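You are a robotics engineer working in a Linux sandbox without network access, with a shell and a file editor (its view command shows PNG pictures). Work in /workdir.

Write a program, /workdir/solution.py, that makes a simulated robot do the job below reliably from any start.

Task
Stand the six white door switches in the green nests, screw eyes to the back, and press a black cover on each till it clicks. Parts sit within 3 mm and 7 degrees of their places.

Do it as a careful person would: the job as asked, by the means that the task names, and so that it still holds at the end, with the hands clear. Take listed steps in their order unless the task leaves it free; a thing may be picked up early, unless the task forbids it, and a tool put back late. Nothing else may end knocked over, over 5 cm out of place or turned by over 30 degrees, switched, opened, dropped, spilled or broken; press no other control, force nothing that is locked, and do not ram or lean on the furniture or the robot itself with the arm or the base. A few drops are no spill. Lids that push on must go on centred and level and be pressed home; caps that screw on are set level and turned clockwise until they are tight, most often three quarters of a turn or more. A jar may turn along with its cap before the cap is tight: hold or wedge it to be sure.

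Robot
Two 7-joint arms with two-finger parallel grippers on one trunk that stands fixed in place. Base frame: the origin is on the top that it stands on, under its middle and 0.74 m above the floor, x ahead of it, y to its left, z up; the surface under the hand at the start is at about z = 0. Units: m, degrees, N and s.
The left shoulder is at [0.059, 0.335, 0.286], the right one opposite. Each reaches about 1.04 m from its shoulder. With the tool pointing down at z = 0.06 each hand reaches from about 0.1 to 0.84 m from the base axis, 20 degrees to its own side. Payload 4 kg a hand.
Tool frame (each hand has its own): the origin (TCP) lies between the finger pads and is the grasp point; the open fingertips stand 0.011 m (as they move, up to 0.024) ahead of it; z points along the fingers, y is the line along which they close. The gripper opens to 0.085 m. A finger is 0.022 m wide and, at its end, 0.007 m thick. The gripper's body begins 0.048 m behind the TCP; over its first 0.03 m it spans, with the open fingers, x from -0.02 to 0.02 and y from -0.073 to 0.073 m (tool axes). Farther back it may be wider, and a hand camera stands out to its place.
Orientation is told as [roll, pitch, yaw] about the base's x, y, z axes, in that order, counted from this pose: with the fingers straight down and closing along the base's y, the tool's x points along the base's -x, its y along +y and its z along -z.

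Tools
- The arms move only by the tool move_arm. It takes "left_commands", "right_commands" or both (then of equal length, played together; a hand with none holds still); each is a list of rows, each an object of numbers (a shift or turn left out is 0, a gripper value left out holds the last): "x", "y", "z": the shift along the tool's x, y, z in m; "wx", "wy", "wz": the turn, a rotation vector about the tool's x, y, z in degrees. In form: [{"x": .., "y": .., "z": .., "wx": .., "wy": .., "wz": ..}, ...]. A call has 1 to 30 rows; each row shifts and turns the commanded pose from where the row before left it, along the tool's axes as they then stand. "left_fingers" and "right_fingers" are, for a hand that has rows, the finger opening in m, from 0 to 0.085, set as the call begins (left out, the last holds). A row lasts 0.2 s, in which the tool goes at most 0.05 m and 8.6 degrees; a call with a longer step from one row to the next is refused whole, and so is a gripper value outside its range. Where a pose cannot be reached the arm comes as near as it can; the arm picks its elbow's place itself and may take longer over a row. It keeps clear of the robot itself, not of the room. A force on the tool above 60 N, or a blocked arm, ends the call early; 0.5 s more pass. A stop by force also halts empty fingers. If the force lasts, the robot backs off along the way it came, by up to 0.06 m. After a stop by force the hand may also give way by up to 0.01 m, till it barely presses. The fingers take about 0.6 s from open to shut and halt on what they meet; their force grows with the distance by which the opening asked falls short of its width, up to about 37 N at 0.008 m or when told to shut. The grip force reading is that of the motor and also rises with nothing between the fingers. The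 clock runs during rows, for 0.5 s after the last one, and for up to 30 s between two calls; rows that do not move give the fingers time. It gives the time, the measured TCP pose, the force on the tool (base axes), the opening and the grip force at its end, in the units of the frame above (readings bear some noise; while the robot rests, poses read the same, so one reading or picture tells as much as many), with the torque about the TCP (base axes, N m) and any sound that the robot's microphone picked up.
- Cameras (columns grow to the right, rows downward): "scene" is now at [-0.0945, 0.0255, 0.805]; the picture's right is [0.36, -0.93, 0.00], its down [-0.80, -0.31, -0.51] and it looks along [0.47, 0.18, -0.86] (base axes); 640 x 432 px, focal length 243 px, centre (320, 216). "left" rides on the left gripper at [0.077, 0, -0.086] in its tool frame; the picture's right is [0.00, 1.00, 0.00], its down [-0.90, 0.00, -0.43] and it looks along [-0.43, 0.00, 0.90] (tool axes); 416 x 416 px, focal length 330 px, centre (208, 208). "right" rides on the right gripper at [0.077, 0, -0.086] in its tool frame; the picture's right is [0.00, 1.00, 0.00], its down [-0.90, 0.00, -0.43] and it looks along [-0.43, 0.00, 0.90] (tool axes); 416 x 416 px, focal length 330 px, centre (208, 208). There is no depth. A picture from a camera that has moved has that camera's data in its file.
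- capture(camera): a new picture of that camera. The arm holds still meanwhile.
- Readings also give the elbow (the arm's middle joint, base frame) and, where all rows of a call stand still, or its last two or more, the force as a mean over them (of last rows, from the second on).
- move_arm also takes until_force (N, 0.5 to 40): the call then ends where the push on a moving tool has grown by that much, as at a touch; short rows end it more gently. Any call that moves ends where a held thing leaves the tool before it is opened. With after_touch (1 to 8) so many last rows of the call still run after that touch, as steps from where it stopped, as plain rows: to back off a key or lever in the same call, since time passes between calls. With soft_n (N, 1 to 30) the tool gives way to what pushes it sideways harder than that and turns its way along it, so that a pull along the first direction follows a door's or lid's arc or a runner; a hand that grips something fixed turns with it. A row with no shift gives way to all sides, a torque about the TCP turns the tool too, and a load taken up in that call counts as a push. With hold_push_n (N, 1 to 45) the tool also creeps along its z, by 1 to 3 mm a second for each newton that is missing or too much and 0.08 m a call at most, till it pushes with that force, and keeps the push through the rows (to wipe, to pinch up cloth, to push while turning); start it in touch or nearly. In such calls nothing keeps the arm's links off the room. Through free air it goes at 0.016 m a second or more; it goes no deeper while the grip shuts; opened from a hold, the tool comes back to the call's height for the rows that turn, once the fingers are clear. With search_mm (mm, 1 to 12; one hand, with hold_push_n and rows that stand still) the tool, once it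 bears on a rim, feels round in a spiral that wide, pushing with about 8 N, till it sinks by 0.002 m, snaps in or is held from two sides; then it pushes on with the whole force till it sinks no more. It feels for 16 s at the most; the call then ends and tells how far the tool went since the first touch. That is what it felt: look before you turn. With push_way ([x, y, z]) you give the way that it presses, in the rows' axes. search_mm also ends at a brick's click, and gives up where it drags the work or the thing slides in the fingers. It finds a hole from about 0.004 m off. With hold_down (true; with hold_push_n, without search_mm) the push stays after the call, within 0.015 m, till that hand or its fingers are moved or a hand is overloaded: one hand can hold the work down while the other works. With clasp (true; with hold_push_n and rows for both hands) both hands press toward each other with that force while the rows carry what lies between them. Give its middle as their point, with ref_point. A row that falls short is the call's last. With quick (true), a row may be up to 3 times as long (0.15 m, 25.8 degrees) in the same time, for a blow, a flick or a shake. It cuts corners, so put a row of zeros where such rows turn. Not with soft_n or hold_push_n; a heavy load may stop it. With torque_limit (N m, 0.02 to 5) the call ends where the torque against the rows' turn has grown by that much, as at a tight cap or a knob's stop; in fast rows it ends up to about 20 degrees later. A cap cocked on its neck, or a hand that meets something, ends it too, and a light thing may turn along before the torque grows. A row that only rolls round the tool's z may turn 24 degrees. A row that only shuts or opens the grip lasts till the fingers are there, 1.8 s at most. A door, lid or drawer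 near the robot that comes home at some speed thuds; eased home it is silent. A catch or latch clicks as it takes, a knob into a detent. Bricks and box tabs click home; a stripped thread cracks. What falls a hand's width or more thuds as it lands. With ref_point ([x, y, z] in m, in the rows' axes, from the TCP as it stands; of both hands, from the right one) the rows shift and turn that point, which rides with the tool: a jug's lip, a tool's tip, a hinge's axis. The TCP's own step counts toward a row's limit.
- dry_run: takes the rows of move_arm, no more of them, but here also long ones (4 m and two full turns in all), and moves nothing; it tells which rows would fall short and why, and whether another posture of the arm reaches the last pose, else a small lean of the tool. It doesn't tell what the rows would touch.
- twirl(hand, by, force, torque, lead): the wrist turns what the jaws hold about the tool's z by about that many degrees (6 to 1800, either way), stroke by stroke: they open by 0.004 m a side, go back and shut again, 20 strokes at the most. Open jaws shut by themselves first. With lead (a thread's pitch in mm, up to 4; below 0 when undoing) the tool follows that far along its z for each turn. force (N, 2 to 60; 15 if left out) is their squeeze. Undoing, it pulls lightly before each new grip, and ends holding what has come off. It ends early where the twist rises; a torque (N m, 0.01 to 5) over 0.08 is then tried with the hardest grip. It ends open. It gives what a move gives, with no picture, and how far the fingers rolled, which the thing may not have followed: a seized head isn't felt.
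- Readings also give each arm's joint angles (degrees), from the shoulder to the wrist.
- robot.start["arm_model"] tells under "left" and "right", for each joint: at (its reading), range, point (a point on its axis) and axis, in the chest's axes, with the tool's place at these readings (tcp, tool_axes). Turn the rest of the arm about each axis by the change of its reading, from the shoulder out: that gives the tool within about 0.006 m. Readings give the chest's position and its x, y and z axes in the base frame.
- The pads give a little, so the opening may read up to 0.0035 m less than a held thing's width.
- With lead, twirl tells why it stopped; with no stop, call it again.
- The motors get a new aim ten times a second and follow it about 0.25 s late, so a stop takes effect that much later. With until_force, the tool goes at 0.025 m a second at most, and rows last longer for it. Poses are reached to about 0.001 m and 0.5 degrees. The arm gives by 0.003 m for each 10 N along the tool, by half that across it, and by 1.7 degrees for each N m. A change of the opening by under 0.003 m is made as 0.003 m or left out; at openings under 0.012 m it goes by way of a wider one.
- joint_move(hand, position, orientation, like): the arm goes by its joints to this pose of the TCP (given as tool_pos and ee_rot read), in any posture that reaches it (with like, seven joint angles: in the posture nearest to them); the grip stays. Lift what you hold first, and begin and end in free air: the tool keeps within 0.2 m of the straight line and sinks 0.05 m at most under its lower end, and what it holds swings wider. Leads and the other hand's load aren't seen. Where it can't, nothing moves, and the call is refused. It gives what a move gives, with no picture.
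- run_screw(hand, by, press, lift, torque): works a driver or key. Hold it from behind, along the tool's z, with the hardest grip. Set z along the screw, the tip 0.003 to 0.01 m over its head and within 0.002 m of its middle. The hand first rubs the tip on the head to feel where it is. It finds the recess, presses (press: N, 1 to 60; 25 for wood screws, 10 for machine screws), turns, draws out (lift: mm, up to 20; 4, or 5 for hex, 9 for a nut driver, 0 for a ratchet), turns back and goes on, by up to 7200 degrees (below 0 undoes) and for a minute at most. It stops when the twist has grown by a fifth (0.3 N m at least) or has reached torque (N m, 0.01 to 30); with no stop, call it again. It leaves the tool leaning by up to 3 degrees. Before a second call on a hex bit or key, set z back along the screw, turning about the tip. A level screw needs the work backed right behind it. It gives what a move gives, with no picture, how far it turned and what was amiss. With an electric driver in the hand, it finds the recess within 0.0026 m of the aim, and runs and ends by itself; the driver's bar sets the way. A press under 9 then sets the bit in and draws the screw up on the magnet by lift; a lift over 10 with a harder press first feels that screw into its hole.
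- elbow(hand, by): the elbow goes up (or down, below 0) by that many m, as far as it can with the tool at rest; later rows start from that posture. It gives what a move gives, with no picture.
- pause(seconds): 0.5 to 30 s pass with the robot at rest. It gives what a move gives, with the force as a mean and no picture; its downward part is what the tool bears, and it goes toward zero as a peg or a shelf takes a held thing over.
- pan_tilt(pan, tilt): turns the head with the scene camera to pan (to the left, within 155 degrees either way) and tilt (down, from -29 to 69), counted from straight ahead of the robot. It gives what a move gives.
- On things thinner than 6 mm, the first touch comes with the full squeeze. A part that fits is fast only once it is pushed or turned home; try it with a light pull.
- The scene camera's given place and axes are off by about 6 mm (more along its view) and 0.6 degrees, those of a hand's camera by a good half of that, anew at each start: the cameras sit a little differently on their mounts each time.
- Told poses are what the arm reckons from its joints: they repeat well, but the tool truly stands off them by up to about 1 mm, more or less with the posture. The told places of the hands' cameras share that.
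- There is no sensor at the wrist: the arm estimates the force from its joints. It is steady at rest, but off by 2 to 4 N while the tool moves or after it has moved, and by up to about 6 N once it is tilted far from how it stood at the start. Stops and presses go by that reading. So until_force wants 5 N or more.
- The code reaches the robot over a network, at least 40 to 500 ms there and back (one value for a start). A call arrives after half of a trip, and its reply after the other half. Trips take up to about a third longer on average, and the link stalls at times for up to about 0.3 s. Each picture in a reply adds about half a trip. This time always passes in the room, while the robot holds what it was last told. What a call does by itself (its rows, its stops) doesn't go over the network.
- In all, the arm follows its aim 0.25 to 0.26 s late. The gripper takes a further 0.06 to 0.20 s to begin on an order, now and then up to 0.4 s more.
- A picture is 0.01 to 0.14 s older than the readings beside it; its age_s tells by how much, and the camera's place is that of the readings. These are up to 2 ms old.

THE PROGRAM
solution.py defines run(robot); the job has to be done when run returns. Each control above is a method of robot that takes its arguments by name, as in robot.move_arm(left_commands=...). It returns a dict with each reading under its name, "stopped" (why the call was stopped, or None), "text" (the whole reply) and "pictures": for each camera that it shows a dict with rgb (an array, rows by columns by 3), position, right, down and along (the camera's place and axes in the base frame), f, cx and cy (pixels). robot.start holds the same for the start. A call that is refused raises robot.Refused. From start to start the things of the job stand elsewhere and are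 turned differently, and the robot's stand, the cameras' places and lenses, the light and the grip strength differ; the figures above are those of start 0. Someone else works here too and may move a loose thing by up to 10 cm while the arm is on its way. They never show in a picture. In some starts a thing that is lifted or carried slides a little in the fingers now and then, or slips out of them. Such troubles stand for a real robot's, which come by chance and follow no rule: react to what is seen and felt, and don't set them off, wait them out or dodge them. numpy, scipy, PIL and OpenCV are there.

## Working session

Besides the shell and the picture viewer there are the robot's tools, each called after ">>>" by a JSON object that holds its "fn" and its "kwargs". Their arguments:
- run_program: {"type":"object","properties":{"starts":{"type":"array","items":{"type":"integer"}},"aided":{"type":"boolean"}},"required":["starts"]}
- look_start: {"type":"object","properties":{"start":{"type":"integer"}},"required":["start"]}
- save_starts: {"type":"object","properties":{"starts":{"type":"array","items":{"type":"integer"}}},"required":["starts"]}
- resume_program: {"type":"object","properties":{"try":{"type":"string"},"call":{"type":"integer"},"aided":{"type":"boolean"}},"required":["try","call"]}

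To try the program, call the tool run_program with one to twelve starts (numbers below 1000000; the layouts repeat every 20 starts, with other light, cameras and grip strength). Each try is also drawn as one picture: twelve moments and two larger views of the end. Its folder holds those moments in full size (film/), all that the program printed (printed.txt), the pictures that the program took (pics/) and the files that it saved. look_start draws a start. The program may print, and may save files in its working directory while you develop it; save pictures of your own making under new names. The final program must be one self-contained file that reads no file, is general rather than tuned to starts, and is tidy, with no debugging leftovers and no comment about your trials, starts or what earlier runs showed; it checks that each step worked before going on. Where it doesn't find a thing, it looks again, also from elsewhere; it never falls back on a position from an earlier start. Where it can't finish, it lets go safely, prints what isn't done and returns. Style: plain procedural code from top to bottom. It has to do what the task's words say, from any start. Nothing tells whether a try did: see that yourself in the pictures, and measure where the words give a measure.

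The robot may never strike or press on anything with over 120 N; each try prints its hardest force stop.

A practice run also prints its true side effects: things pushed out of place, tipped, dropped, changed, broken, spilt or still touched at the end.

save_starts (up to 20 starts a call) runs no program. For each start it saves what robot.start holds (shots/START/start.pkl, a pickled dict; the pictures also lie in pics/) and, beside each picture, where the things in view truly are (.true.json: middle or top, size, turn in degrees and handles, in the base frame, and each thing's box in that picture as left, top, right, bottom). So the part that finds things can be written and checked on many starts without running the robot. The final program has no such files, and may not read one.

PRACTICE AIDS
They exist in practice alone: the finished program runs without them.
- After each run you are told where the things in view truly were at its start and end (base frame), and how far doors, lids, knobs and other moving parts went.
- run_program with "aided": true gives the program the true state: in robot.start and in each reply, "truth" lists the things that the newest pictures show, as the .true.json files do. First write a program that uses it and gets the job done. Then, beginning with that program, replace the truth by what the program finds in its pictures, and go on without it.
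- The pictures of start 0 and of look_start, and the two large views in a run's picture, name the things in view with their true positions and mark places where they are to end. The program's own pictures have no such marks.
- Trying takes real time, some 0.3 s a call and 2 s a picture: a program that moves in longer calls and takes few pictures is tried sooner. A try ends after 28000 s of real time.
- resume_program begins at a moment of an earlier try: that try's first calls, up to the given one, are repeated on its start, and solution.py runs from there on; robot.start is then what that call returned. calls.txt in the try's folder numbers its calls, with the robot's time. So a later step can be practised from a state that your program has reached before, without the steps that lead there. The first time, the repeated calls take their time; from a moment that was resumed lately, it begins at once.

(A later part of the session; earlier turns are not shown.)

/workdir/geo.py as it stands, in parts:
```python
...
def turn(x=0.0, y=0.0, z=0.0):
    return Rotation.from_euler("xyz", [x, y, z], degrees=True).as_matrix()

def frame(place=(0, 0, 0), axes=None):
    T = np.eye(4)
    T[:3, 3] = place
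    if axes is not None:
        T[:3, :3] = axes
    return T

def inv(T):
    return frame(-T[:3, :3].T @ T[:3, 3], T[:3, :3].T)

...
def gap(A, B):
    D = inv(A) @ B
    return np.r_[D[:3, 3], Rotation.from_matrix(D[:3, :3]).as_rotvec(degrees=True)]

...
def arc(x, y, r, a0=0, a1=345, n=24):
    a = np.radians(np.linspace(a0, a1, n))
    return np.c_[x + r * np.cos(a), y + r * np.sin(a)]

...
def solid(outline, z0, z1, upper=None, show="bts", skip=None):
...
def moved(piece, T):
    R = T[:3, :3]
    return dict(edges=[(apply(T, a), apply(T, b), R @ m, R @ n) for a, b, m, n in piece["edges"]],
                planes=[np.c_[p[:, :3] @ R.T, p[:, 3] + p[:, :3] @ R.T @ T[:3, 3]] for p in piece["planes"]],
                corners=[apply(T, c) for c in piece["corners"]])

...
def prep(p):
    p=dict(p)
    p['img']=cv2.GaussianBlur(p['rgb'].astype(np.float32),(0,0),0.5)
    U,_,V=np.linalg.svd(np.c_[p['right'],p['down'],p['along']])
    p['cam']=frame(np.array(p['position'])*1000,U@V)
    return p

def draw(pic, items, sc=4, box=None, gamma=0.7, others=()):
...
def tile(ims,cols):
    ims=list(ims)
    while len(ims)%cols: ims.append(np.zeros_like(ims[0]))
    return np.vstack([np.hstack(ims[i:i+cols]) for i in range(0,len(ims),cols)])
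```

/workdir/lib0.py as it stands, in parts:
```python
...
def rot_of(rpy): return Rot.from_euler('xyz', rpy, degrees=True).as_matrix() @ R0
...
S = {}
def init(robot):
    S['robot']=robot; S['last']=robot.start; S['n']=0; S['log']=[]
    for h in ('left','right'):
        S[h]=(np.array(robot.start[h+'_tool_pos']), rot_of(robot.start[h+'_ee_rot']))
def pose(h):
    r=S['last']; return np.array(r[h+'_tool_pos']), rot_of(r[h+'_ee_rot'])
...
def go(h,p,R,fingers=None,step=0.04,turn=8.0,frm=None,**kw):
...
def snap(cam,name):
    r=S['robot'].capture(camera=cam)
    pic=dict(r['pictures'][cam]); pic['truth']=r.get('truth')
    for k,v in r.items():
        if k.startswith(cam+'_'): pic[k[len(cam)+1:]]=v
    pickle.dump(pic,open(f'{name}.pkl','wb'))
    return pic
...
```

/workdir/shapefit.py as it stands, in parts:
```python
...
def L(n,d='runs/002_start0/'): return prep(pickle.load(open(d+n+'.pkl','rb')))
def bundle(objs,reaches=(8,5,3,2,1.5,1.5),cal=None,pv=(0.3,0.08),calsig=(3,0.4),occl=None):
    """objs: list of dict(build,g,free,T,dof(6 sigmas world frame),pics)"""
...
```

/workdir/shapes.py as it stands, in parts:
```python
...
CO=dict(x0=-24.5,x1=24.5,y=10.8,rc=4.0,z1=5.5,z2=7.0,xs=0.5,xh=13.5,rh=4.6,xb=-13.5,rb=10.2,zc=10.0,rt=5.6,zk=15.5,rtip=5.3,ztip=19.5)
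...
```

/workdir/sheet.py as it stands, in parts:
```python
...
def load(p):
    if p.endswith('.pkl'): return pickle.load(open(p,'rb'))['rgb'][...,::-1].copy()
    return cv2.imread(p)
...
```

View /workdir/v/b.png

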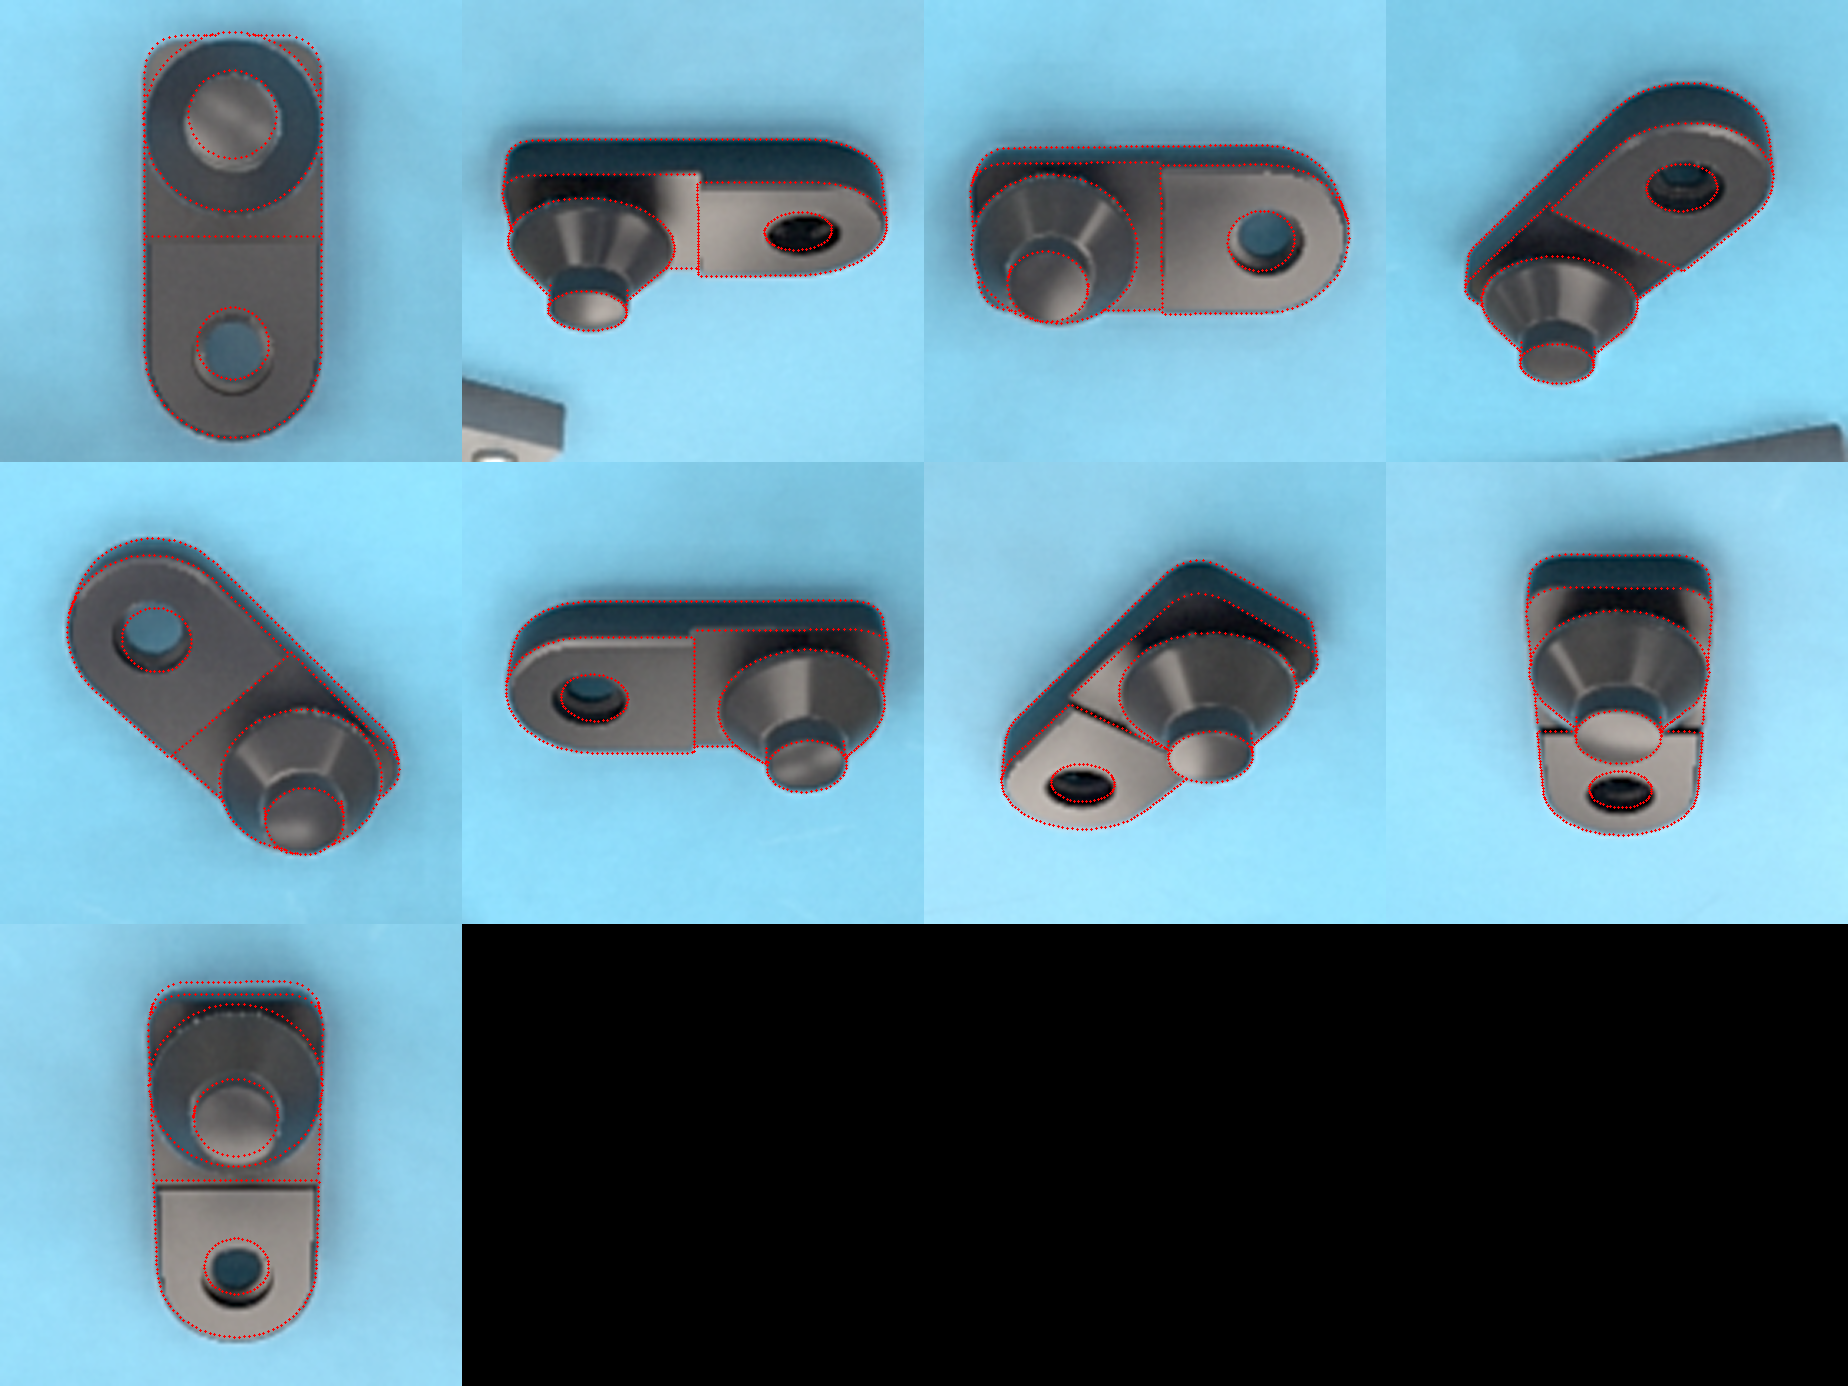

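View /workdir/v/a.png

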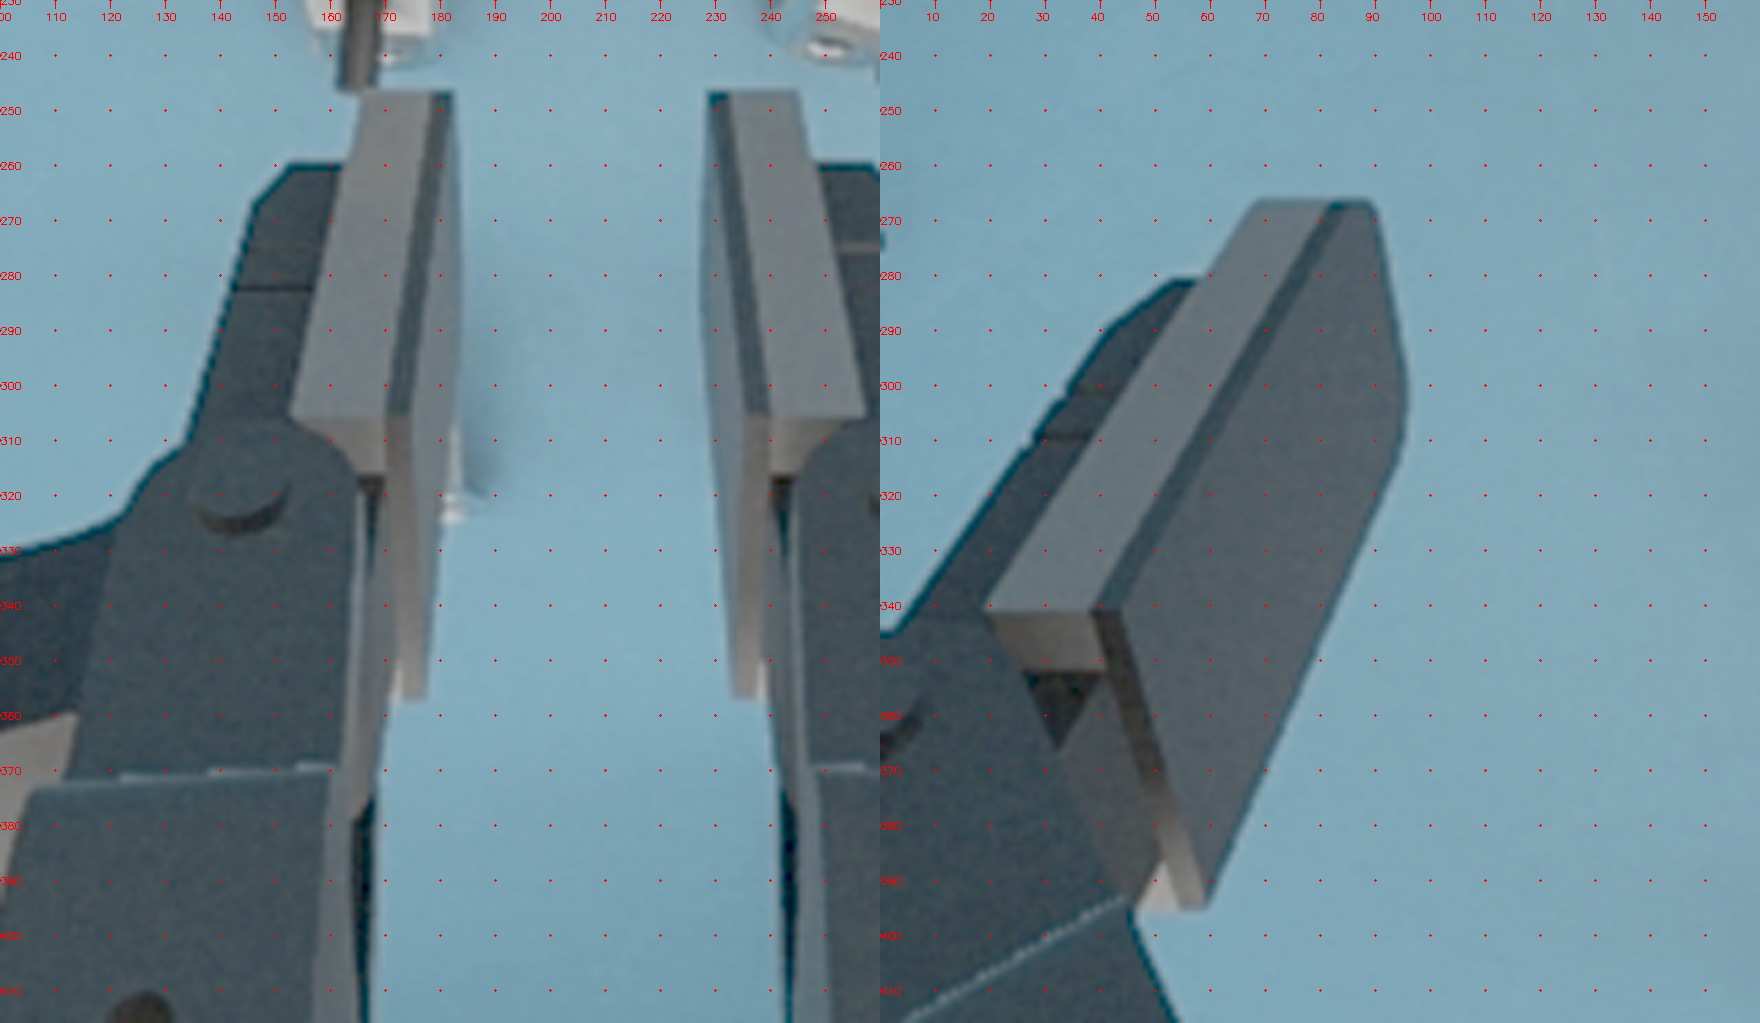

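```bash
cd /workdir; cat >> shapes.py <<'EOF'
PAD=dict(hx=11.0,zt=11.0,ln=37.5,r=3.0,t=7.4,ts=1.3,w=85.1)
def pads(g):
    out=[]
    hx,zt,r=g['hx'],g['zt'],g['r']; z0=zt-g['ln']
    o=np.r_[[[-hx,z0],[hx,z0]],arc(hx-r,zt-r,r,0,90,4),arc(r-hx,zt-r,r,90,180,4)]
    T=frame(axes=turn(90))  # outline y -> tool z ; extrusion z -> -tool y
    w=g['w']/2
    for a,b in ((w,w+g['t']),(-w-g['t'],-w)):
        outer=a if a<0 else b
        out.append(moved(solid(o,a,b,skip=lambda p,q: (p[2]==outer==q[2] and min(p[0],q[0])<hx-.01) or (p[2]!=q[2] and p[0]<0)),T))
    return out
EOF
cat > sf4.py <<'EOF'
from shapefit import *
d='runs/003_start0/'
CO.update({'x0': -24.72, 'x1': 24.7, 'y': 10.86, 'rc': 4.24, 'z1': 5.56, 'z2': 6.77, 'xs': 0.05, 'xh': 13.4, 'rh': 4.7, 'xb': -13.78, 'rb': 10.5, 'zc': 9.03, 'rt': 5.59, 'zk': 15.37, 'rtip': 5.1, 'ztip': 18.74})
C=dict(build=cover,g=dict(CO),free=[],T=frame((381.4,288,0.5),turn(0,0,33.3)),dof=[9,9,1,.001,.001,3],pics=[L(f'co{i}') for i in (1,2,3)]+[L(f'lc{i}',d) for i in range(6)],sp=0.7)
c=bundle([C],reaches=(6,4,3),cal=[0.3,-1.5,-2,.2,-.1,0],pv=(1,.05),calsig=(.3,.03)); C['T']=C['Tf']; C['free']=[k for k in CO if k not in('x1',)]
c=bundle([C],reaches=(4,3,2,1.5,1.5),cal=c,pv=(1,.05),calsig=(.3,.03))
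cv2.imwrite('v/b.png',tile([draw(p,[(C['s'],M)],3.3) for p,M in zip(C['pics'],C['M'])],5))
R0=np.diag([-1.,1,-1]); ims=[]
cal=[0.68,-1.09,-5.3,0.29,0.15,-0.02]
for n,dd,zt in [('sw4','runs/002_start0/',11),('fing60',d,18.5),('fing40',d,21.5),('fing30',d,23),('fing18',d,24)]:
    p=L(n,dd); T=frame(np.array(p['tool_pos'])*1000,turn(*p['ee_rot'])@R0); print(n,gap(T,p['cam']).round(2), (inv(T)@p['cam']).round(4)[:3].tolist())
    P=dict(build=pads,g=dict(PAD,w=p['grip_width']*1000,zt=zt),free=['zt','w'],T=T,dof=[1,1,.001,.001,.001,.001],pics=[p],sp=0.7)
    bundle([P],reaches=(5,3),cal=cal,pv=(.001,.001),calsig=(.001,.001)); P['T']=P['Tf']; P['free']=['zt','w','t','ln','hx','r']
    bundle([P],reaches=(3,2,1.5),cal=cal,pv=(.001,.001),calsig=(.001,.001)); print('off',gap(T,P['Tf']).round(2))
    ims.append(draw(p,[(P['s'],P['M'][0])],2.2,(0,230,416,416),0.45))
cv2.imwrite('v/a.png',tile(ims,2))
EOF
time python3 sf4.py | grep -v '^reach\|^\[\[ *-\?0\. '
```

```text
pose [381.58 288.32   0.78] [-0.    0.   33.34]
{'x0': -24.72, 'x1': 24.7, 'y': 10.86, 'rc': 4.24, 'z1': 5.56, 'z2': 6.77, 'xs': 0.05, 'xh': 13.4, 'rh': 4.7, 'xb': -13.78, 'rb': 10.5, 'zc': 9.03, 'rt': 5.59, 'zk': 15.37, 'rtip': 5.1, 'ztip': 18.74}
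[[ 0.24 -0.6  -0.16  0.    0.    0.  ]
 [ 0.05 -0.15  0.12  0.    0.   -0.  ]
 [-0.07 -0.49  0.08  0.    0.   -0.  ]
 [ 0.12 -0.46 -0.52 -0.    0.   -0.  ]
 [ 0.04 -0.16  0.01 -0.   -0.    0.  ]
 [-0.09 -0.2  -0.4  -0.   -0.   -0.  ]
 [-0.1   0.07 -0.5  -0.    0.   -0.  ]
 [-0.06  0.17 -0.1  -0.01 -0.    0.  ]
 [-0.05 -0.24  0.51  0.   -0.    0.  ]]
pose [381.43 288.28   0.85] [-0.    0.   33.32]
{'x0': -24.53, 'x1': 24.7, 'y': 10.82, 'rc': 4.21, 'z1': 5.56, 'z2': 6.83, 'xs': 0.65, 'xh': 14.05, 'rh': 5.01, 'xb': -13.57, 'rb': 10.71, 'zc': 8.94, 'rt': 5.65, 'zk': 15.42, 'rtip': 4.87, 'ztip': 18.72}
[[ 0.29 -0.44 -0.43  0.    0.    0.  ]
 [ 0.05 -0.05  0.43  0.    0.    0.  ]
 [-0.07 -0.36  0.12  0.    0.   -0.  ]
 [ 0.05 -0.3  -0.06  0.    0.   -0.  ]
 [-0.03 -0.02  0.26 -0.   -0.    0.  ]
 [-0.19 -0.01 -0.41 -0.   -0.   -0.01]
 [-0.06  0.21 -0.25 -0.    0.   -0.  ]
 [-0.02  0.31 -0.12 -0.01 -0.    0.  ]
 [-0.03 -0.18  0.37 -0.   -0.    0.  ]]Traceback (most recent call last):
  File "/workdir/sf4.py", line 11, in <module>
    p=L(n,dd); T=frame(np.array(p['tool_pos'])*1000,turn(*p['ee_rot'])@R0); print(n,gap(T,p['cam']).round(2), (inv(T)@p['cam']).round(4)[:3].tolist())
                                ~^^^^^^^^^^^^
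KeyError: 'tool_pos'

real	0m5.468s
user	0m5.974s
sys	0m0.236s
```

View /workdir/v/a.png

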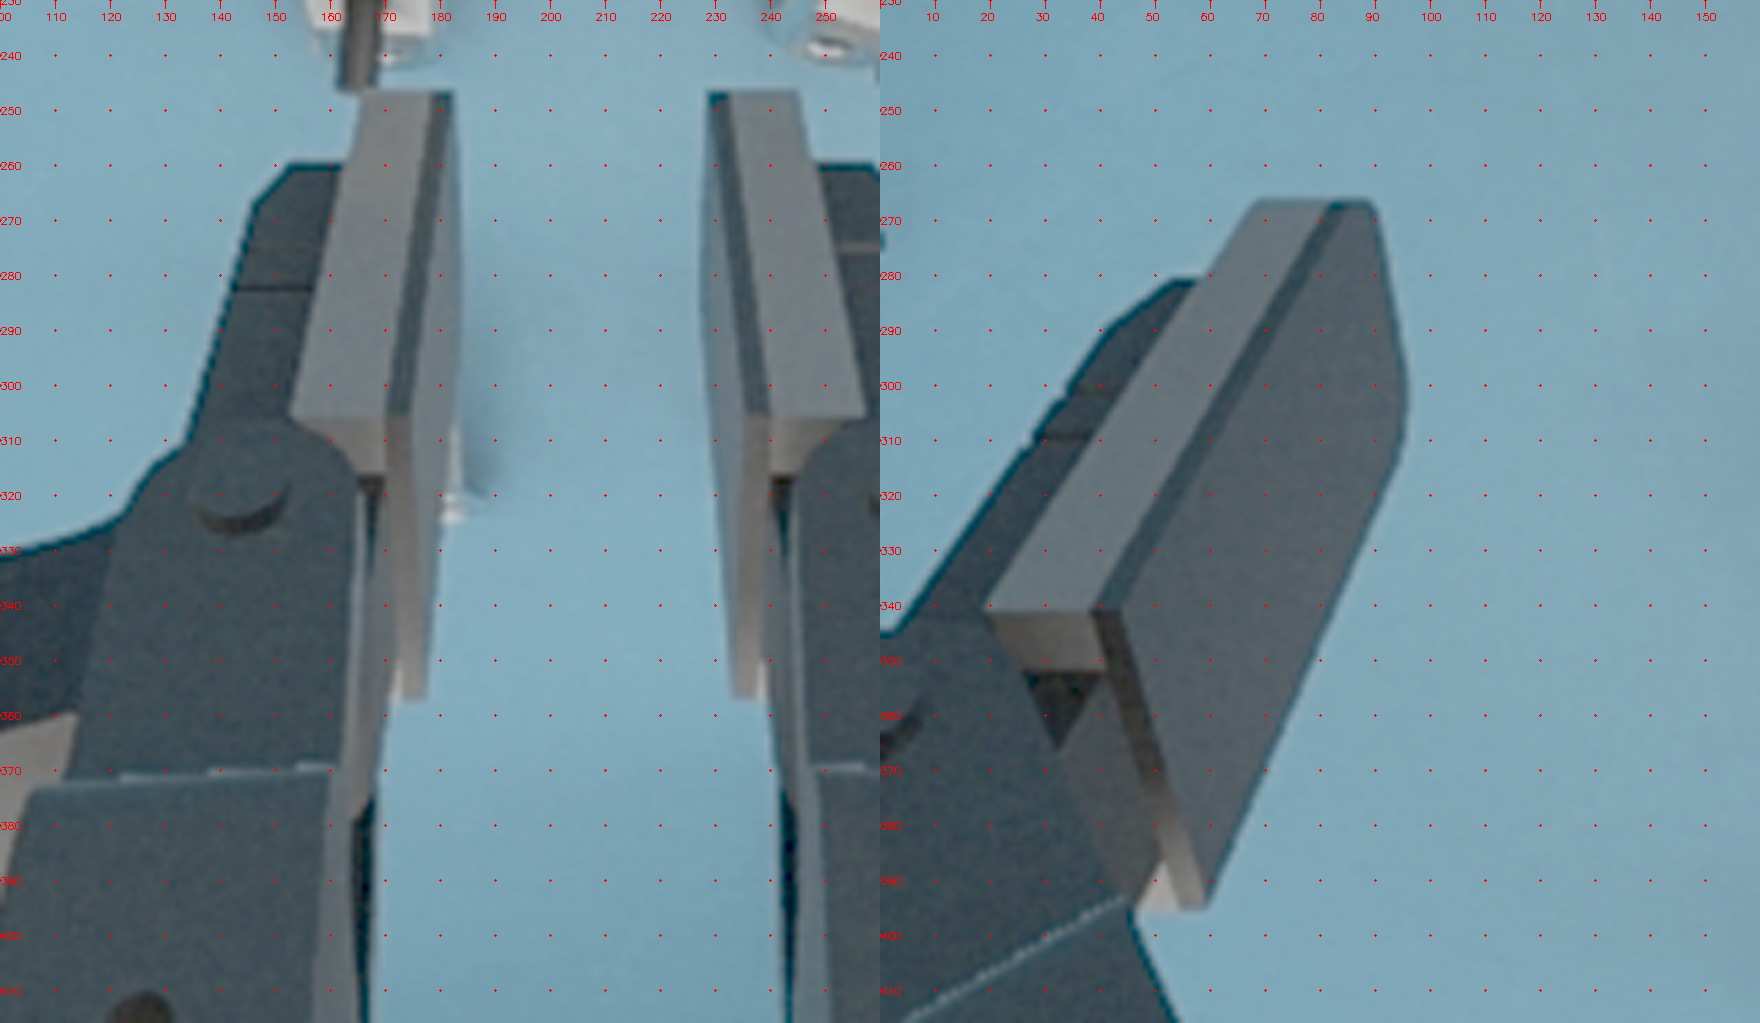

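```bash
cd /workdir; python3 -c "
from shapefit import *
R0=np.diag([-1.,1,-1])
for i in range(0,20,2):
    s=pickle.load(open(f'shots/{i}/start.pkl','rb')); o=[]
    for h in ('left','right'):
        p=prep(s['pictures'][h]); T=frame(np.array(s[h+'_tool_pos'])*1000,turn(*s[h+'_ee_rot'])@R0); M=inv(T)@p['cam']
        o+=[M[:3,3].round(1),Rotation.from_matrix(M[:3,:3]).as_euler('zyx',degrees=True).round(2)]
    print(i,*o)
print(L('sw4')['cam'])
"; grep -n "0.2587\|0.2818" runs/002_start0/printed.txt | cut -c1-200
```

```text
0 [ 76.2   1.6 -85.8] [ 90.05 -25.56   0.12] [ 77.   -0.7 -86.5] [ 9.00e+01 -2.55e+01  7.00e-02]
2 [ 75.1   1.1 -85.5] [ 9.001e+01 -2.544e+01  6.000e-02] [ 77.2  -0.6 -86.4] [ 9.001e+01 -2.545e+01  8.000e-02]
4 [ 76.3   1.5 -85.4] [ 9.00e+01 -2.55e+01 -2.00e-02] [ 76.4  -1.1 -86.8] [ 8.997e+01 -2.544e+01 -3.000e-02]
6 [ 75.9  -1.2 -85.8] [ 9.006e+01 -2.540e+01 -9.000e-02] [ 77.5   0.4 -86.6] [ 90.03 -25.41  -0.14]
8 [ 76.4   1.2 -85.7] [ 9.007e+01 -2.544e+01  3.000e-02] [ 76.9  -0.6 -86.2] [ 9.008e+01 -2.548e+01  4.000e-02]
10 [ 76.   -1.4 -85.6] [ 89.93 -25.51  -0.  ] [ 77.6   0.6 -86.8] [ 8.997e+01 -2.552e+01  2.000e-02]
12 [ 78.5  -0.7 -85.6] [ 8.992e+01 -2.550e+01 -3.000e-02] [ 75.8   0.6 -86.5] [ 8.999e+01 -2.543e+01 -2.000e-02]
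14 [ 75.1   0.1 -85.8] [ 8.993e+01 -2.551e+01 -8.000e-02] [ 78.1  -0.5 -86.2] [ 8.991e+01 -2.545e+01 -3.000e-02]
16 [ 75.6  -0.6 -85.7] [ 9.005e+01 -2.552e+01 -7.000e-02] [ 77.7   0.1 -86.5] [ 9.006e+01 -2.556e+01  1.000e-02]
18 [ 75.7  -0.9 -85.7] [ 8.995e+01 -2.554e+01  2.000e-02] [ 77.1   0.4 -86.5] [ 8.999e+01 -2.551e+01  6.000e-02]
[[-7.36901084e-04  9.02841657e-01  4.29972556e-01  1.81400000e+02]
 [ 9.99999447e-01  9.87951416e-04 -3.60634684e-04 -7.75000000e+01]
 [-7.50388011e-04  4.29972053e-01 -9.02841886e-01  1.39100000e+02]
 [ 0.00000000e+00  0.00000000e+00  0.00000000e+00  1.00000000e+00]]
40:go right [ 0.2587 -0.076   0.0524] [0. 0. 0.] err [-0.5 -0.6 -0.1] 0.14 F [-0.2, 1.0, 0.5] w 0.0851 0.0 None [] 47.2
42:go right [ 0.2818 -0.076   0.0301] [ 0. 43.  0.] err [ 0.7 -0.6  0.2] 0.2 F [-0.5, 2.3, -2.1] w 0.0851 0.1 None [] 51.6
```

```bash
cd /workdir; cat > t1.py <<'EOF'
from shapefit import *
import re
MOUNT=frame((77,0,-86),turn(0,-25.5,0)@turn(0,0,90))
def poses(d):
    out=[]
    for l in open(d+'printed.txt'):
        m=re.match(r'go (\w+) \[(.*?)\] \[(.*?)\] err \[(.*?)\]',l)
        if m: out.append((m[1],np.array(m[2].split(),float)*1000+np.array(m[4].split(),float)))
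    return out
def told(n,d):
    p=L(n,d); T=p['cam']@inv(MOUNT); P=np.array([q for h,q in poses(d)]); k=np.linalg.norm(P-T[:3,3],axis=1).argmin()
    return p,T,P[k]
if __name__=='__main__':
  for d,ns in [('runs/002_start0/',[f'leaf{i}' for i in range(5)]+[f'fix{i}' for i in range(6)]+[f'sw{i}' for i in range(7)]+[f'co{i}' for i in range(1,5)]),('runs/003_start0/',[f'lf{i}' for i in range(6)]+[f'lc{i}' for i in range(6)])]:
    for n in ns:
        p,T,P=told(n,d); print(n,P.round(1),(T[:3,3]-P).round(1),(T[:3,:3].T@(T[:3,3]-P)).round(1))
EOF
python3 t1.py
```

```text
leaf0 [355.1 159.7 286.3] [-0.2 -1.   0.8] [-0.3 -1.  -0.8]
leaf1 [452.2 220.  271.5] [-0.9 -0.9  0.6] [ 0.4 -0.9 -1. ]
leaf2 [450.   80.1 272.4] [-0.1 -0.7  0.4] [-0.2 -0.7 -0.4]
leaf3 [425.3  80.8 146.9] [-0.1 -1.   0.5] [-0.2 -1.  -0.5]
leaf4 [444.5 219.2 147.8] [-0.  -1.   0.5] [-0.2 -1.  -0.5]
fix0 [298.8 120.6 150. ] [ 0.  -1.1  0.6] [-0.  -1.1 -0.6]
fix1 [301.7  67.8  69.3] [ 0.3 -1.2  0.6] [-0.3 -1.2 -0.6]
fix2 [322.4  68.8  59.9] [ 0.2 -1.3  0.4] [-0.1 -1.3 -0.4]
fix3 [277.2  68.1  77.5] [ 0.1 -1.   0.4] [-0.2 -1.  -0.4]
fix4 [290.3  55.3  77.8] [ 0.3 -0.9  0. ] [ 0.8 -0.3 -0.3]
fix5 [289.8  80.5  69.1] [ 0.  -0.7  0.3] [ 0.7 -0.  -0.3]
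sw0 [242.5 -59.4  52.7] [-0.3 -1.4 -0. ] [1.4 0.3 0. ]
sw1 [242.6 -76.   53.7] [-0.3 -0.8  0.2] [ 0.7  0.3 -0.5]
sw2 [237.4 -71.8  55.7] [-0.2 -0.3  0.7] [-0.1  0.3 -0.7]
sw3 [247.1 -70.9  55.3] [-0.1 -0.7  0.3] [ 0.5 -0.5 -0.5]
sw4 [258.2 -76.6  52.3] [ 0.1 -0.9  0.8] [-0.1 -0.9 -0.8]
sw5 [274.1 -75.   41.7] [ 0.1 -1.   0.6] [ 0.2 -1.  -0.5]
sw6 [282.5 -76.6  30.3] [ 0.  -0.9 -0. ] [-0.  -0.9 -0. ]
co1 [407.8 303.6  27.3] [ 0.7  1.  -0. ] [-1.1  0.4 -0.5]
co2 [378.5 291.6  52.1] [ 0.3  1.1 -0. ] [ 0.6  0.9 -0.3]
co3 [390.1 272.6  49. ] [ 0.6  1.4 -0.3] [0.9 1.3 0.3]
co4 [326.5 407.   48.2] [ 0.7  0.8 -0.3] [0.4 1.  0.3]
lf0 [298.6 130.1 150. ] [ 1.1  1.3 -0.3] [-1.1  1.3  0.3]
lf1 [327.  150.4  81.7] [ 0.3  0.8 -0.2] [-0.4  0.8  0.1]
lf2 [281.7 148.   86.3] [ 0.9  1.2 -0.5] [-0.7  1.2  0.8]
lf3 [299.1 155.6  85.6] [ 0.3  1.2 -0.6] [-1.2 -0.3  0.6]
lf4 [296.2 150.1  87.6] [ 0.4  1.9 -0.2] [ 0.  -2.   0.2]
lf5 [298.5 146.9  87.9] [ 1.   0.7 -0. ] [0.9 0.8 0. ]
lc0 [382.5 289.1  52.2] [ 0.1  0.9 -0. ] [ 0.8 -0.2 -0.4]
lc1 [364.4 288.9  47.5] [0.5 1.8 0. ] [ 0.2 -1.8 -0. ]
lc2 [380.5 289.3  52.5] [-0.1  1.3 -0.6] [-0.8 -0.7  1. ]
lc3 [380.2 284.9  51.3] [ 0.4  1.5 -0.7] [-1.1  0.2  1.3]
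lc4 [378.7 286.4  51.5] [ 0.5  1.3 -0.6] [-0.8  0.8  1. ]
lc5 [395.3 295.5  48.8] [ 0.5  1.3 -0.5] [-1.2  0.8  0.5]
```

```bash
cd /workdir; cat > sf4.py <<'EOF'
from shapefit import *
from t1 import MOUNT
d='runs/003_start0/'
ims=[]
cal=[0.68,-1.09,-5.3,0.29,0.15,-0.02]
for n,dd,zt,w in [('sw4','runs/002_start0/',11,85.1),('fing60',d,18.5,59.9),('fing40',d,21.5,40),('fing30',d,23,30),('fing18',d,24,18.1)]:
    p=L(n,dd); T=p['cam']@inv(MOUNT)
    P=dict(build=pads,g=dict(PAD,w=w,zt=zt),free=['zt','w'],T=T,dof=[1,1,.001,.001,.001,.001],pics=[p],sp=0.7)
    bundle([P],reaches=(5,3),cal=cal,pv=(.001,.001),calsig=(.001,.001)); P['T']=P['Tf']; P['free']=['zt','w','t','ln','hx','r']
    bundle([P],reaches=(3,2,1.5),cal=cal,pv=(.001,.001),calsig=(.001,.001)); print('off',gap(T,P['Tf']).round(2))
    ims.append(draw(p,[(P['s'],P['M'][0])],2.2,(0,230,416,416),0.45))
cv2.imwrite('v/a.png',tile(ims,2))
EOF
time python3 sf4.py | grep -v '^reach\|^\[\[ *-\?0\. \|^pose'
```

```text
{'hx': 11.0, 'zt': 13.42, 'ln': 37.5, 'r': 3.0, 't': 7.4, 'ts': 1.3, 'w': 87.71}
{'hx': 11.22, 'zt': 14.03, 'ln': 38.36, 'r': 4.87, 't': 6.85, 'ts': 1.3, 'w': 87.74}
off [-1.99  0.07 -0.    0.   -0.   -0.  ]
{'hx': 11.0, 'zt': 21.32, 'ln': 37.5, 'r': 3.0, 't': 7.4, 'ts': 1.3, 'w': 61.87}
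{'hx': 11.16, 'zt': 21.7, 'ln': 38.08, 'r': 4.85, 't': 6.83, 'ts': 1.3, 'w': 61.81}
off [-1.69  0.08 -0.   -0.   -0.   -0.  ]
{'hx': 11.0, 'zt': 25.08, 'ln': 37.5, 'r': 3.0, 't': 7.4, 'ts': 1.3, 'w': 41.39}
{'hx': 11.17, 'zt': 25.29, 'ln': 37.95, 'r': 4.56, 't': 6.83, 'ts': 1.3, 'w': 41.35}
off [-1.77  0.06 -0.   -0.   -0.   -0.  ]
{'hx': 11.0, 'zt': 26.36, 'ln': 37.5, 'r': 3.0, 't': 7.4, 'ts': 1.3, 'w': 31.17}
{'hx': 11.21, 'zt': 26.47, 'ln': 37.77, 'r': 4.29, 't': 6.83, 'ts': 1.3, 'w': 31.17}
off [-1.93  0.06 -0.    0.   -0.   -0.  ]
{'hx': 11.0, 'zt': 27.19, 'ln': 37.5, 'r': 3.0, 't': 7.4, 'ts': 1.3, 'w': 18.85}
{'hx': 11.12, 'zt': 27.15, 'ln': 37.5, 'r': 3.41, 't': 6.87, 'ts': 1.3, 'w': 18.89}
off [-2.21  0.05 -0.   -0.   -0.   -0.  ]
real	0m2.771s
user	0m2.762s
sys	0m0.154s
```

View /workdir/v/a.png

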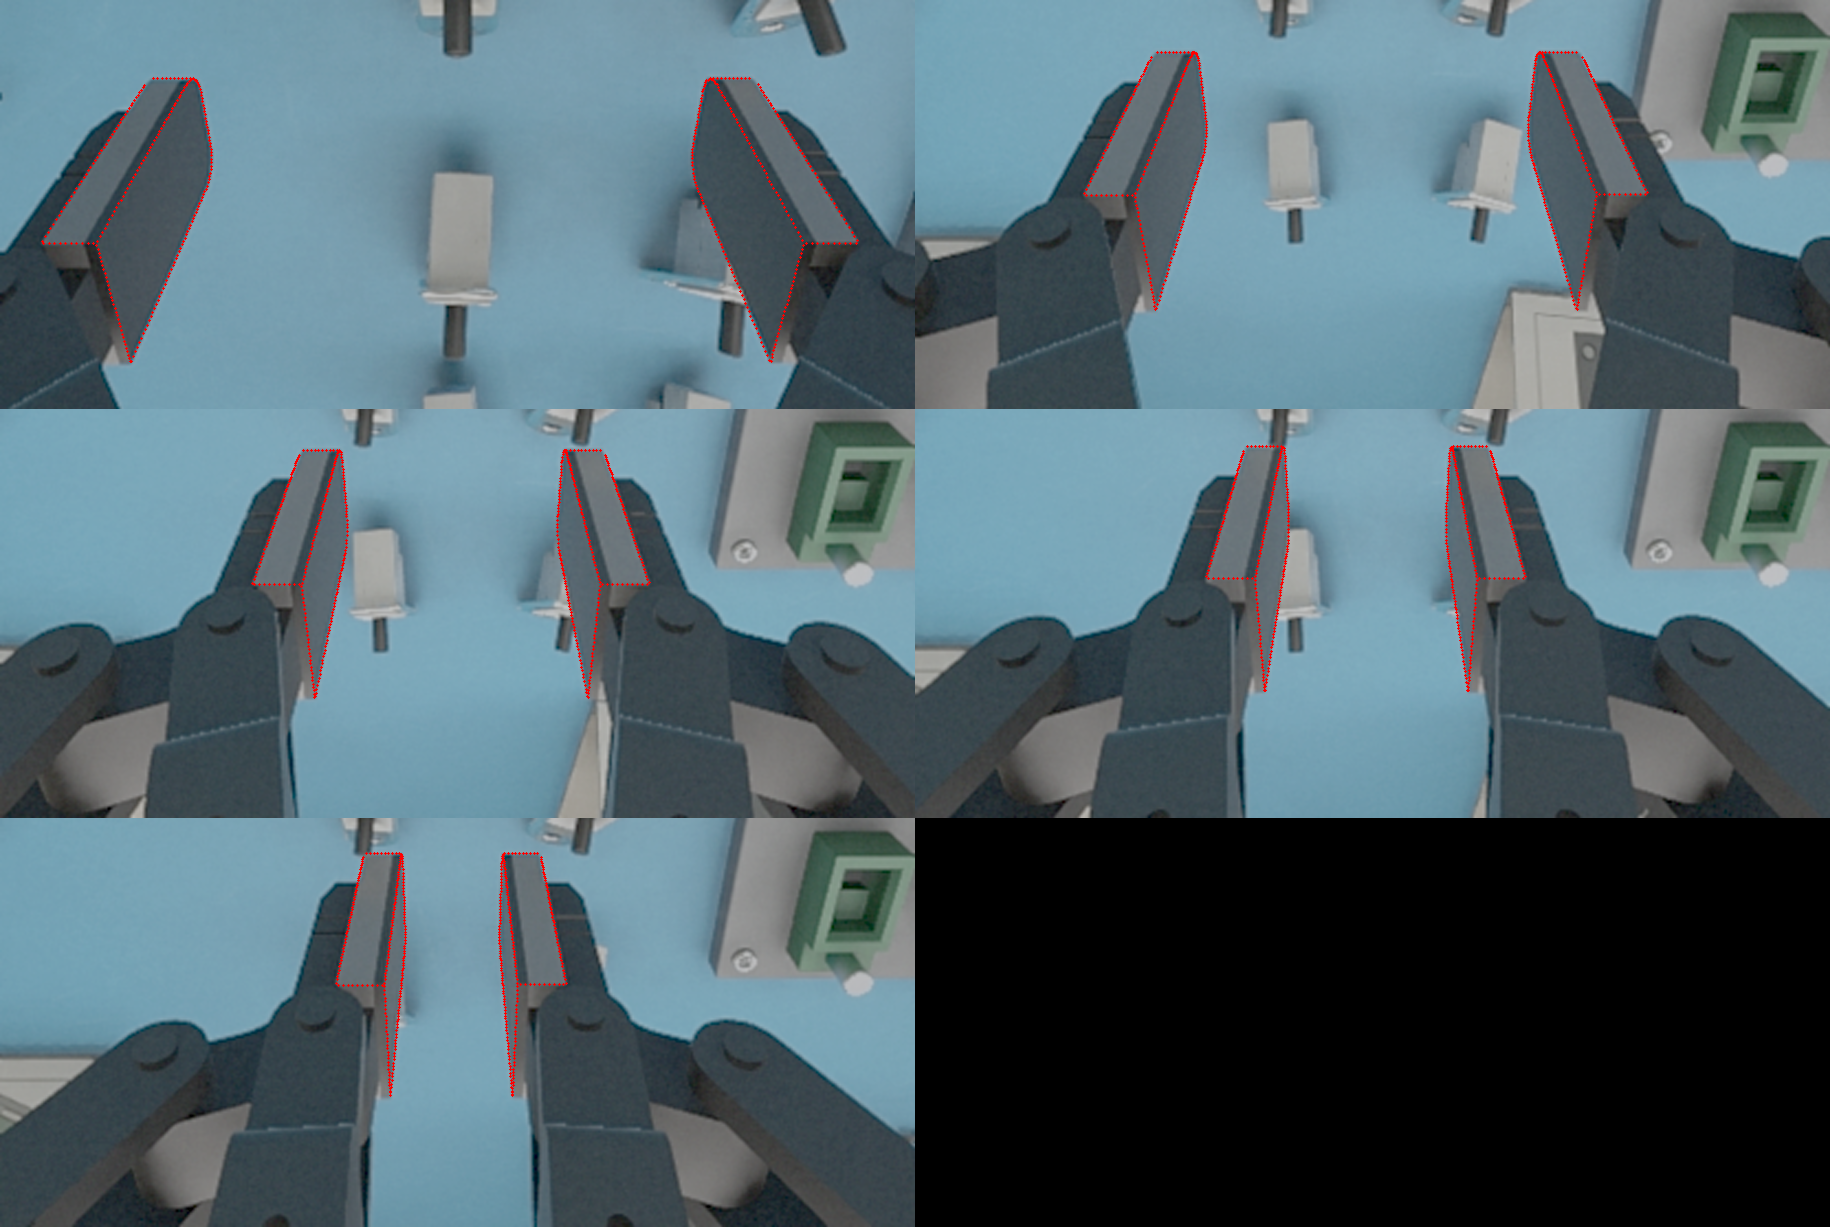

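```bash
cd /workdir; cat lib0.py > solution.py; cat >> solution.py <<'EOF'
AIM={}
def raw(h,rows,f=None,**kw):
    a={h+'_commands':rows}
    if f is not None: a[h+'_fingers']=f
    r=S['robot'].move_arm(**a,**kw); S['last']=r
    print('raw',rows[0],len(rows),kw,'->',r[h+'_tool_pos'],r[h+'_ee_rot'],'F',r[h+'_contact_force'],r[h+'_ft_torque'],'w',r[h+'_grip_width'],r[h+'_grasp_force'],r['stopped'],r['t'],extra(r))
    return r
def extra(r):
    return {k:v for k,v in r.items() if not k.startswith(('left','right','chest','head')) and k not in('t','stopped','text','pictures','truth')}
def to(h,p,R,f=None,**kw):
    r=go(h,p,R,f,frm=AIM.get(h),**kw); AIM[h]=(np.array(p,float),R)
    if r['stopped']: AIM[h]=pose(h)
    if extra(r): print(extra(r))
    return r
def run(robot):
    init(robot)
    h='right'
    to(h,[0.3,-0.05,0.12],rot_of([0,0,0]))
    Rs=Rot.from_euler('xyz',[0,43.08,0.64],degrees=True).as_matrix(); o=np.array([226.37,-75.9,3.1])+Rs@[-0.65,0,0]
    th=15
    Rg=rot_of([0,-th,0]); tip=np.array([1,0,17.8+11*math.sin(math.radians(th))]); pg=tip-Rg@[0,0,24]
    P=(o+Rs@pg)/1000; R=Rs@Rg
    to(h,P-R@[0,0,0.04],R,0.04)
    to(h,P,R,step=0.02)
    raw(h,[dict(x=0)],0.0)
    to(h,P+[0,0,0.05],R,step=0.02); snap(h,'g3')
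    N=np.array([316.2-37,130.2+54,9.7])
    P=(N+pg)/1000
    to(h,P+[0,0,0.045],Rg)
    to(h,P+[0,0,0.020],Rg); snap(h,'g5')
    r=to(h,P+[0,0,-0.003],Rg,step=0.005,until_force=8)
    raw(h,[dict(x=0)],0.032)
    to(h,P+[0,0,0.07],Rg); snap(h,'g8')
    to(h,[0.3,-0.15,0.25],rot_of([0,0,0]))
    h='left'
    to(h,[0.33,0.42,0.27],rot_of([0,0,0]))
    for y in (-90,-180,-270): r=to(h,[0.33,0.35,0.22],rot_of([0,0,y]))
    R=rot_of([0,0,33.3]); gx=-3
    P=np.array([380.9,287.1,24.8])/1000+R@[-gx/1000,0,0]
    to(h,P+[0,0,0.04],R,0.036); snap(h,'c0')
    to(h,P,R,step=0.02); snap(h,'c1')
    raw(h,[dict(x=0)],0.0); snap(h,'c2')
    to(h,P+[0,0,0.07],R); snap(h,'c3')
    R=rot_of([0,0,0]); P=np.array([316.6-37+9.0+gx,129.8+54,24.8+33])/1000
    to(h,P+[0,0,0.04],R); snap(h,'c4')
    to(h,P+[0,0,0.018],R); snap(h,'c5')
    to(h,P+[0,0,0.008],R); snap(h,'c6')
    for i in range(16): 
        r=raw(h,[dict(z=0.001),dict(x=0),dict(x=0)])
        if r['left_contact_force'][2]>32: break
    snap(h,'c7'); print(r['text'])
    raw(h,[dict(z=-0.001*i+0.008)])
    raw(h,[dict(x=0)],0.036); AIM.pop(h)
    to(h,P+[0,0,0.04],R); snap(h,'c8')
    to(h,P+[0,0,0.04],rot_of([0,0,80]),0.085); snap(h,'c9')
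    to(h,[0.33,0.2,0.1],rot_of([0,0,90]),0.036)
    to('right',[0.3,-0.08,0.20],rot_of([0,-50,90])); snap('right','h0')
    to(h,[0.33,0.2,0.1],rot_of([0,0,0]),0.036); snap('right','h1')
    to(h,[0.35,0.5,0.33],rot_of([0,0,50]),0.085)
    to('right',[0.22,0.1,0.16],rot_of([0,-20,120])); snap('right','h2')
    snap('scene','s0')
EOF
```

```text
(no output)
```

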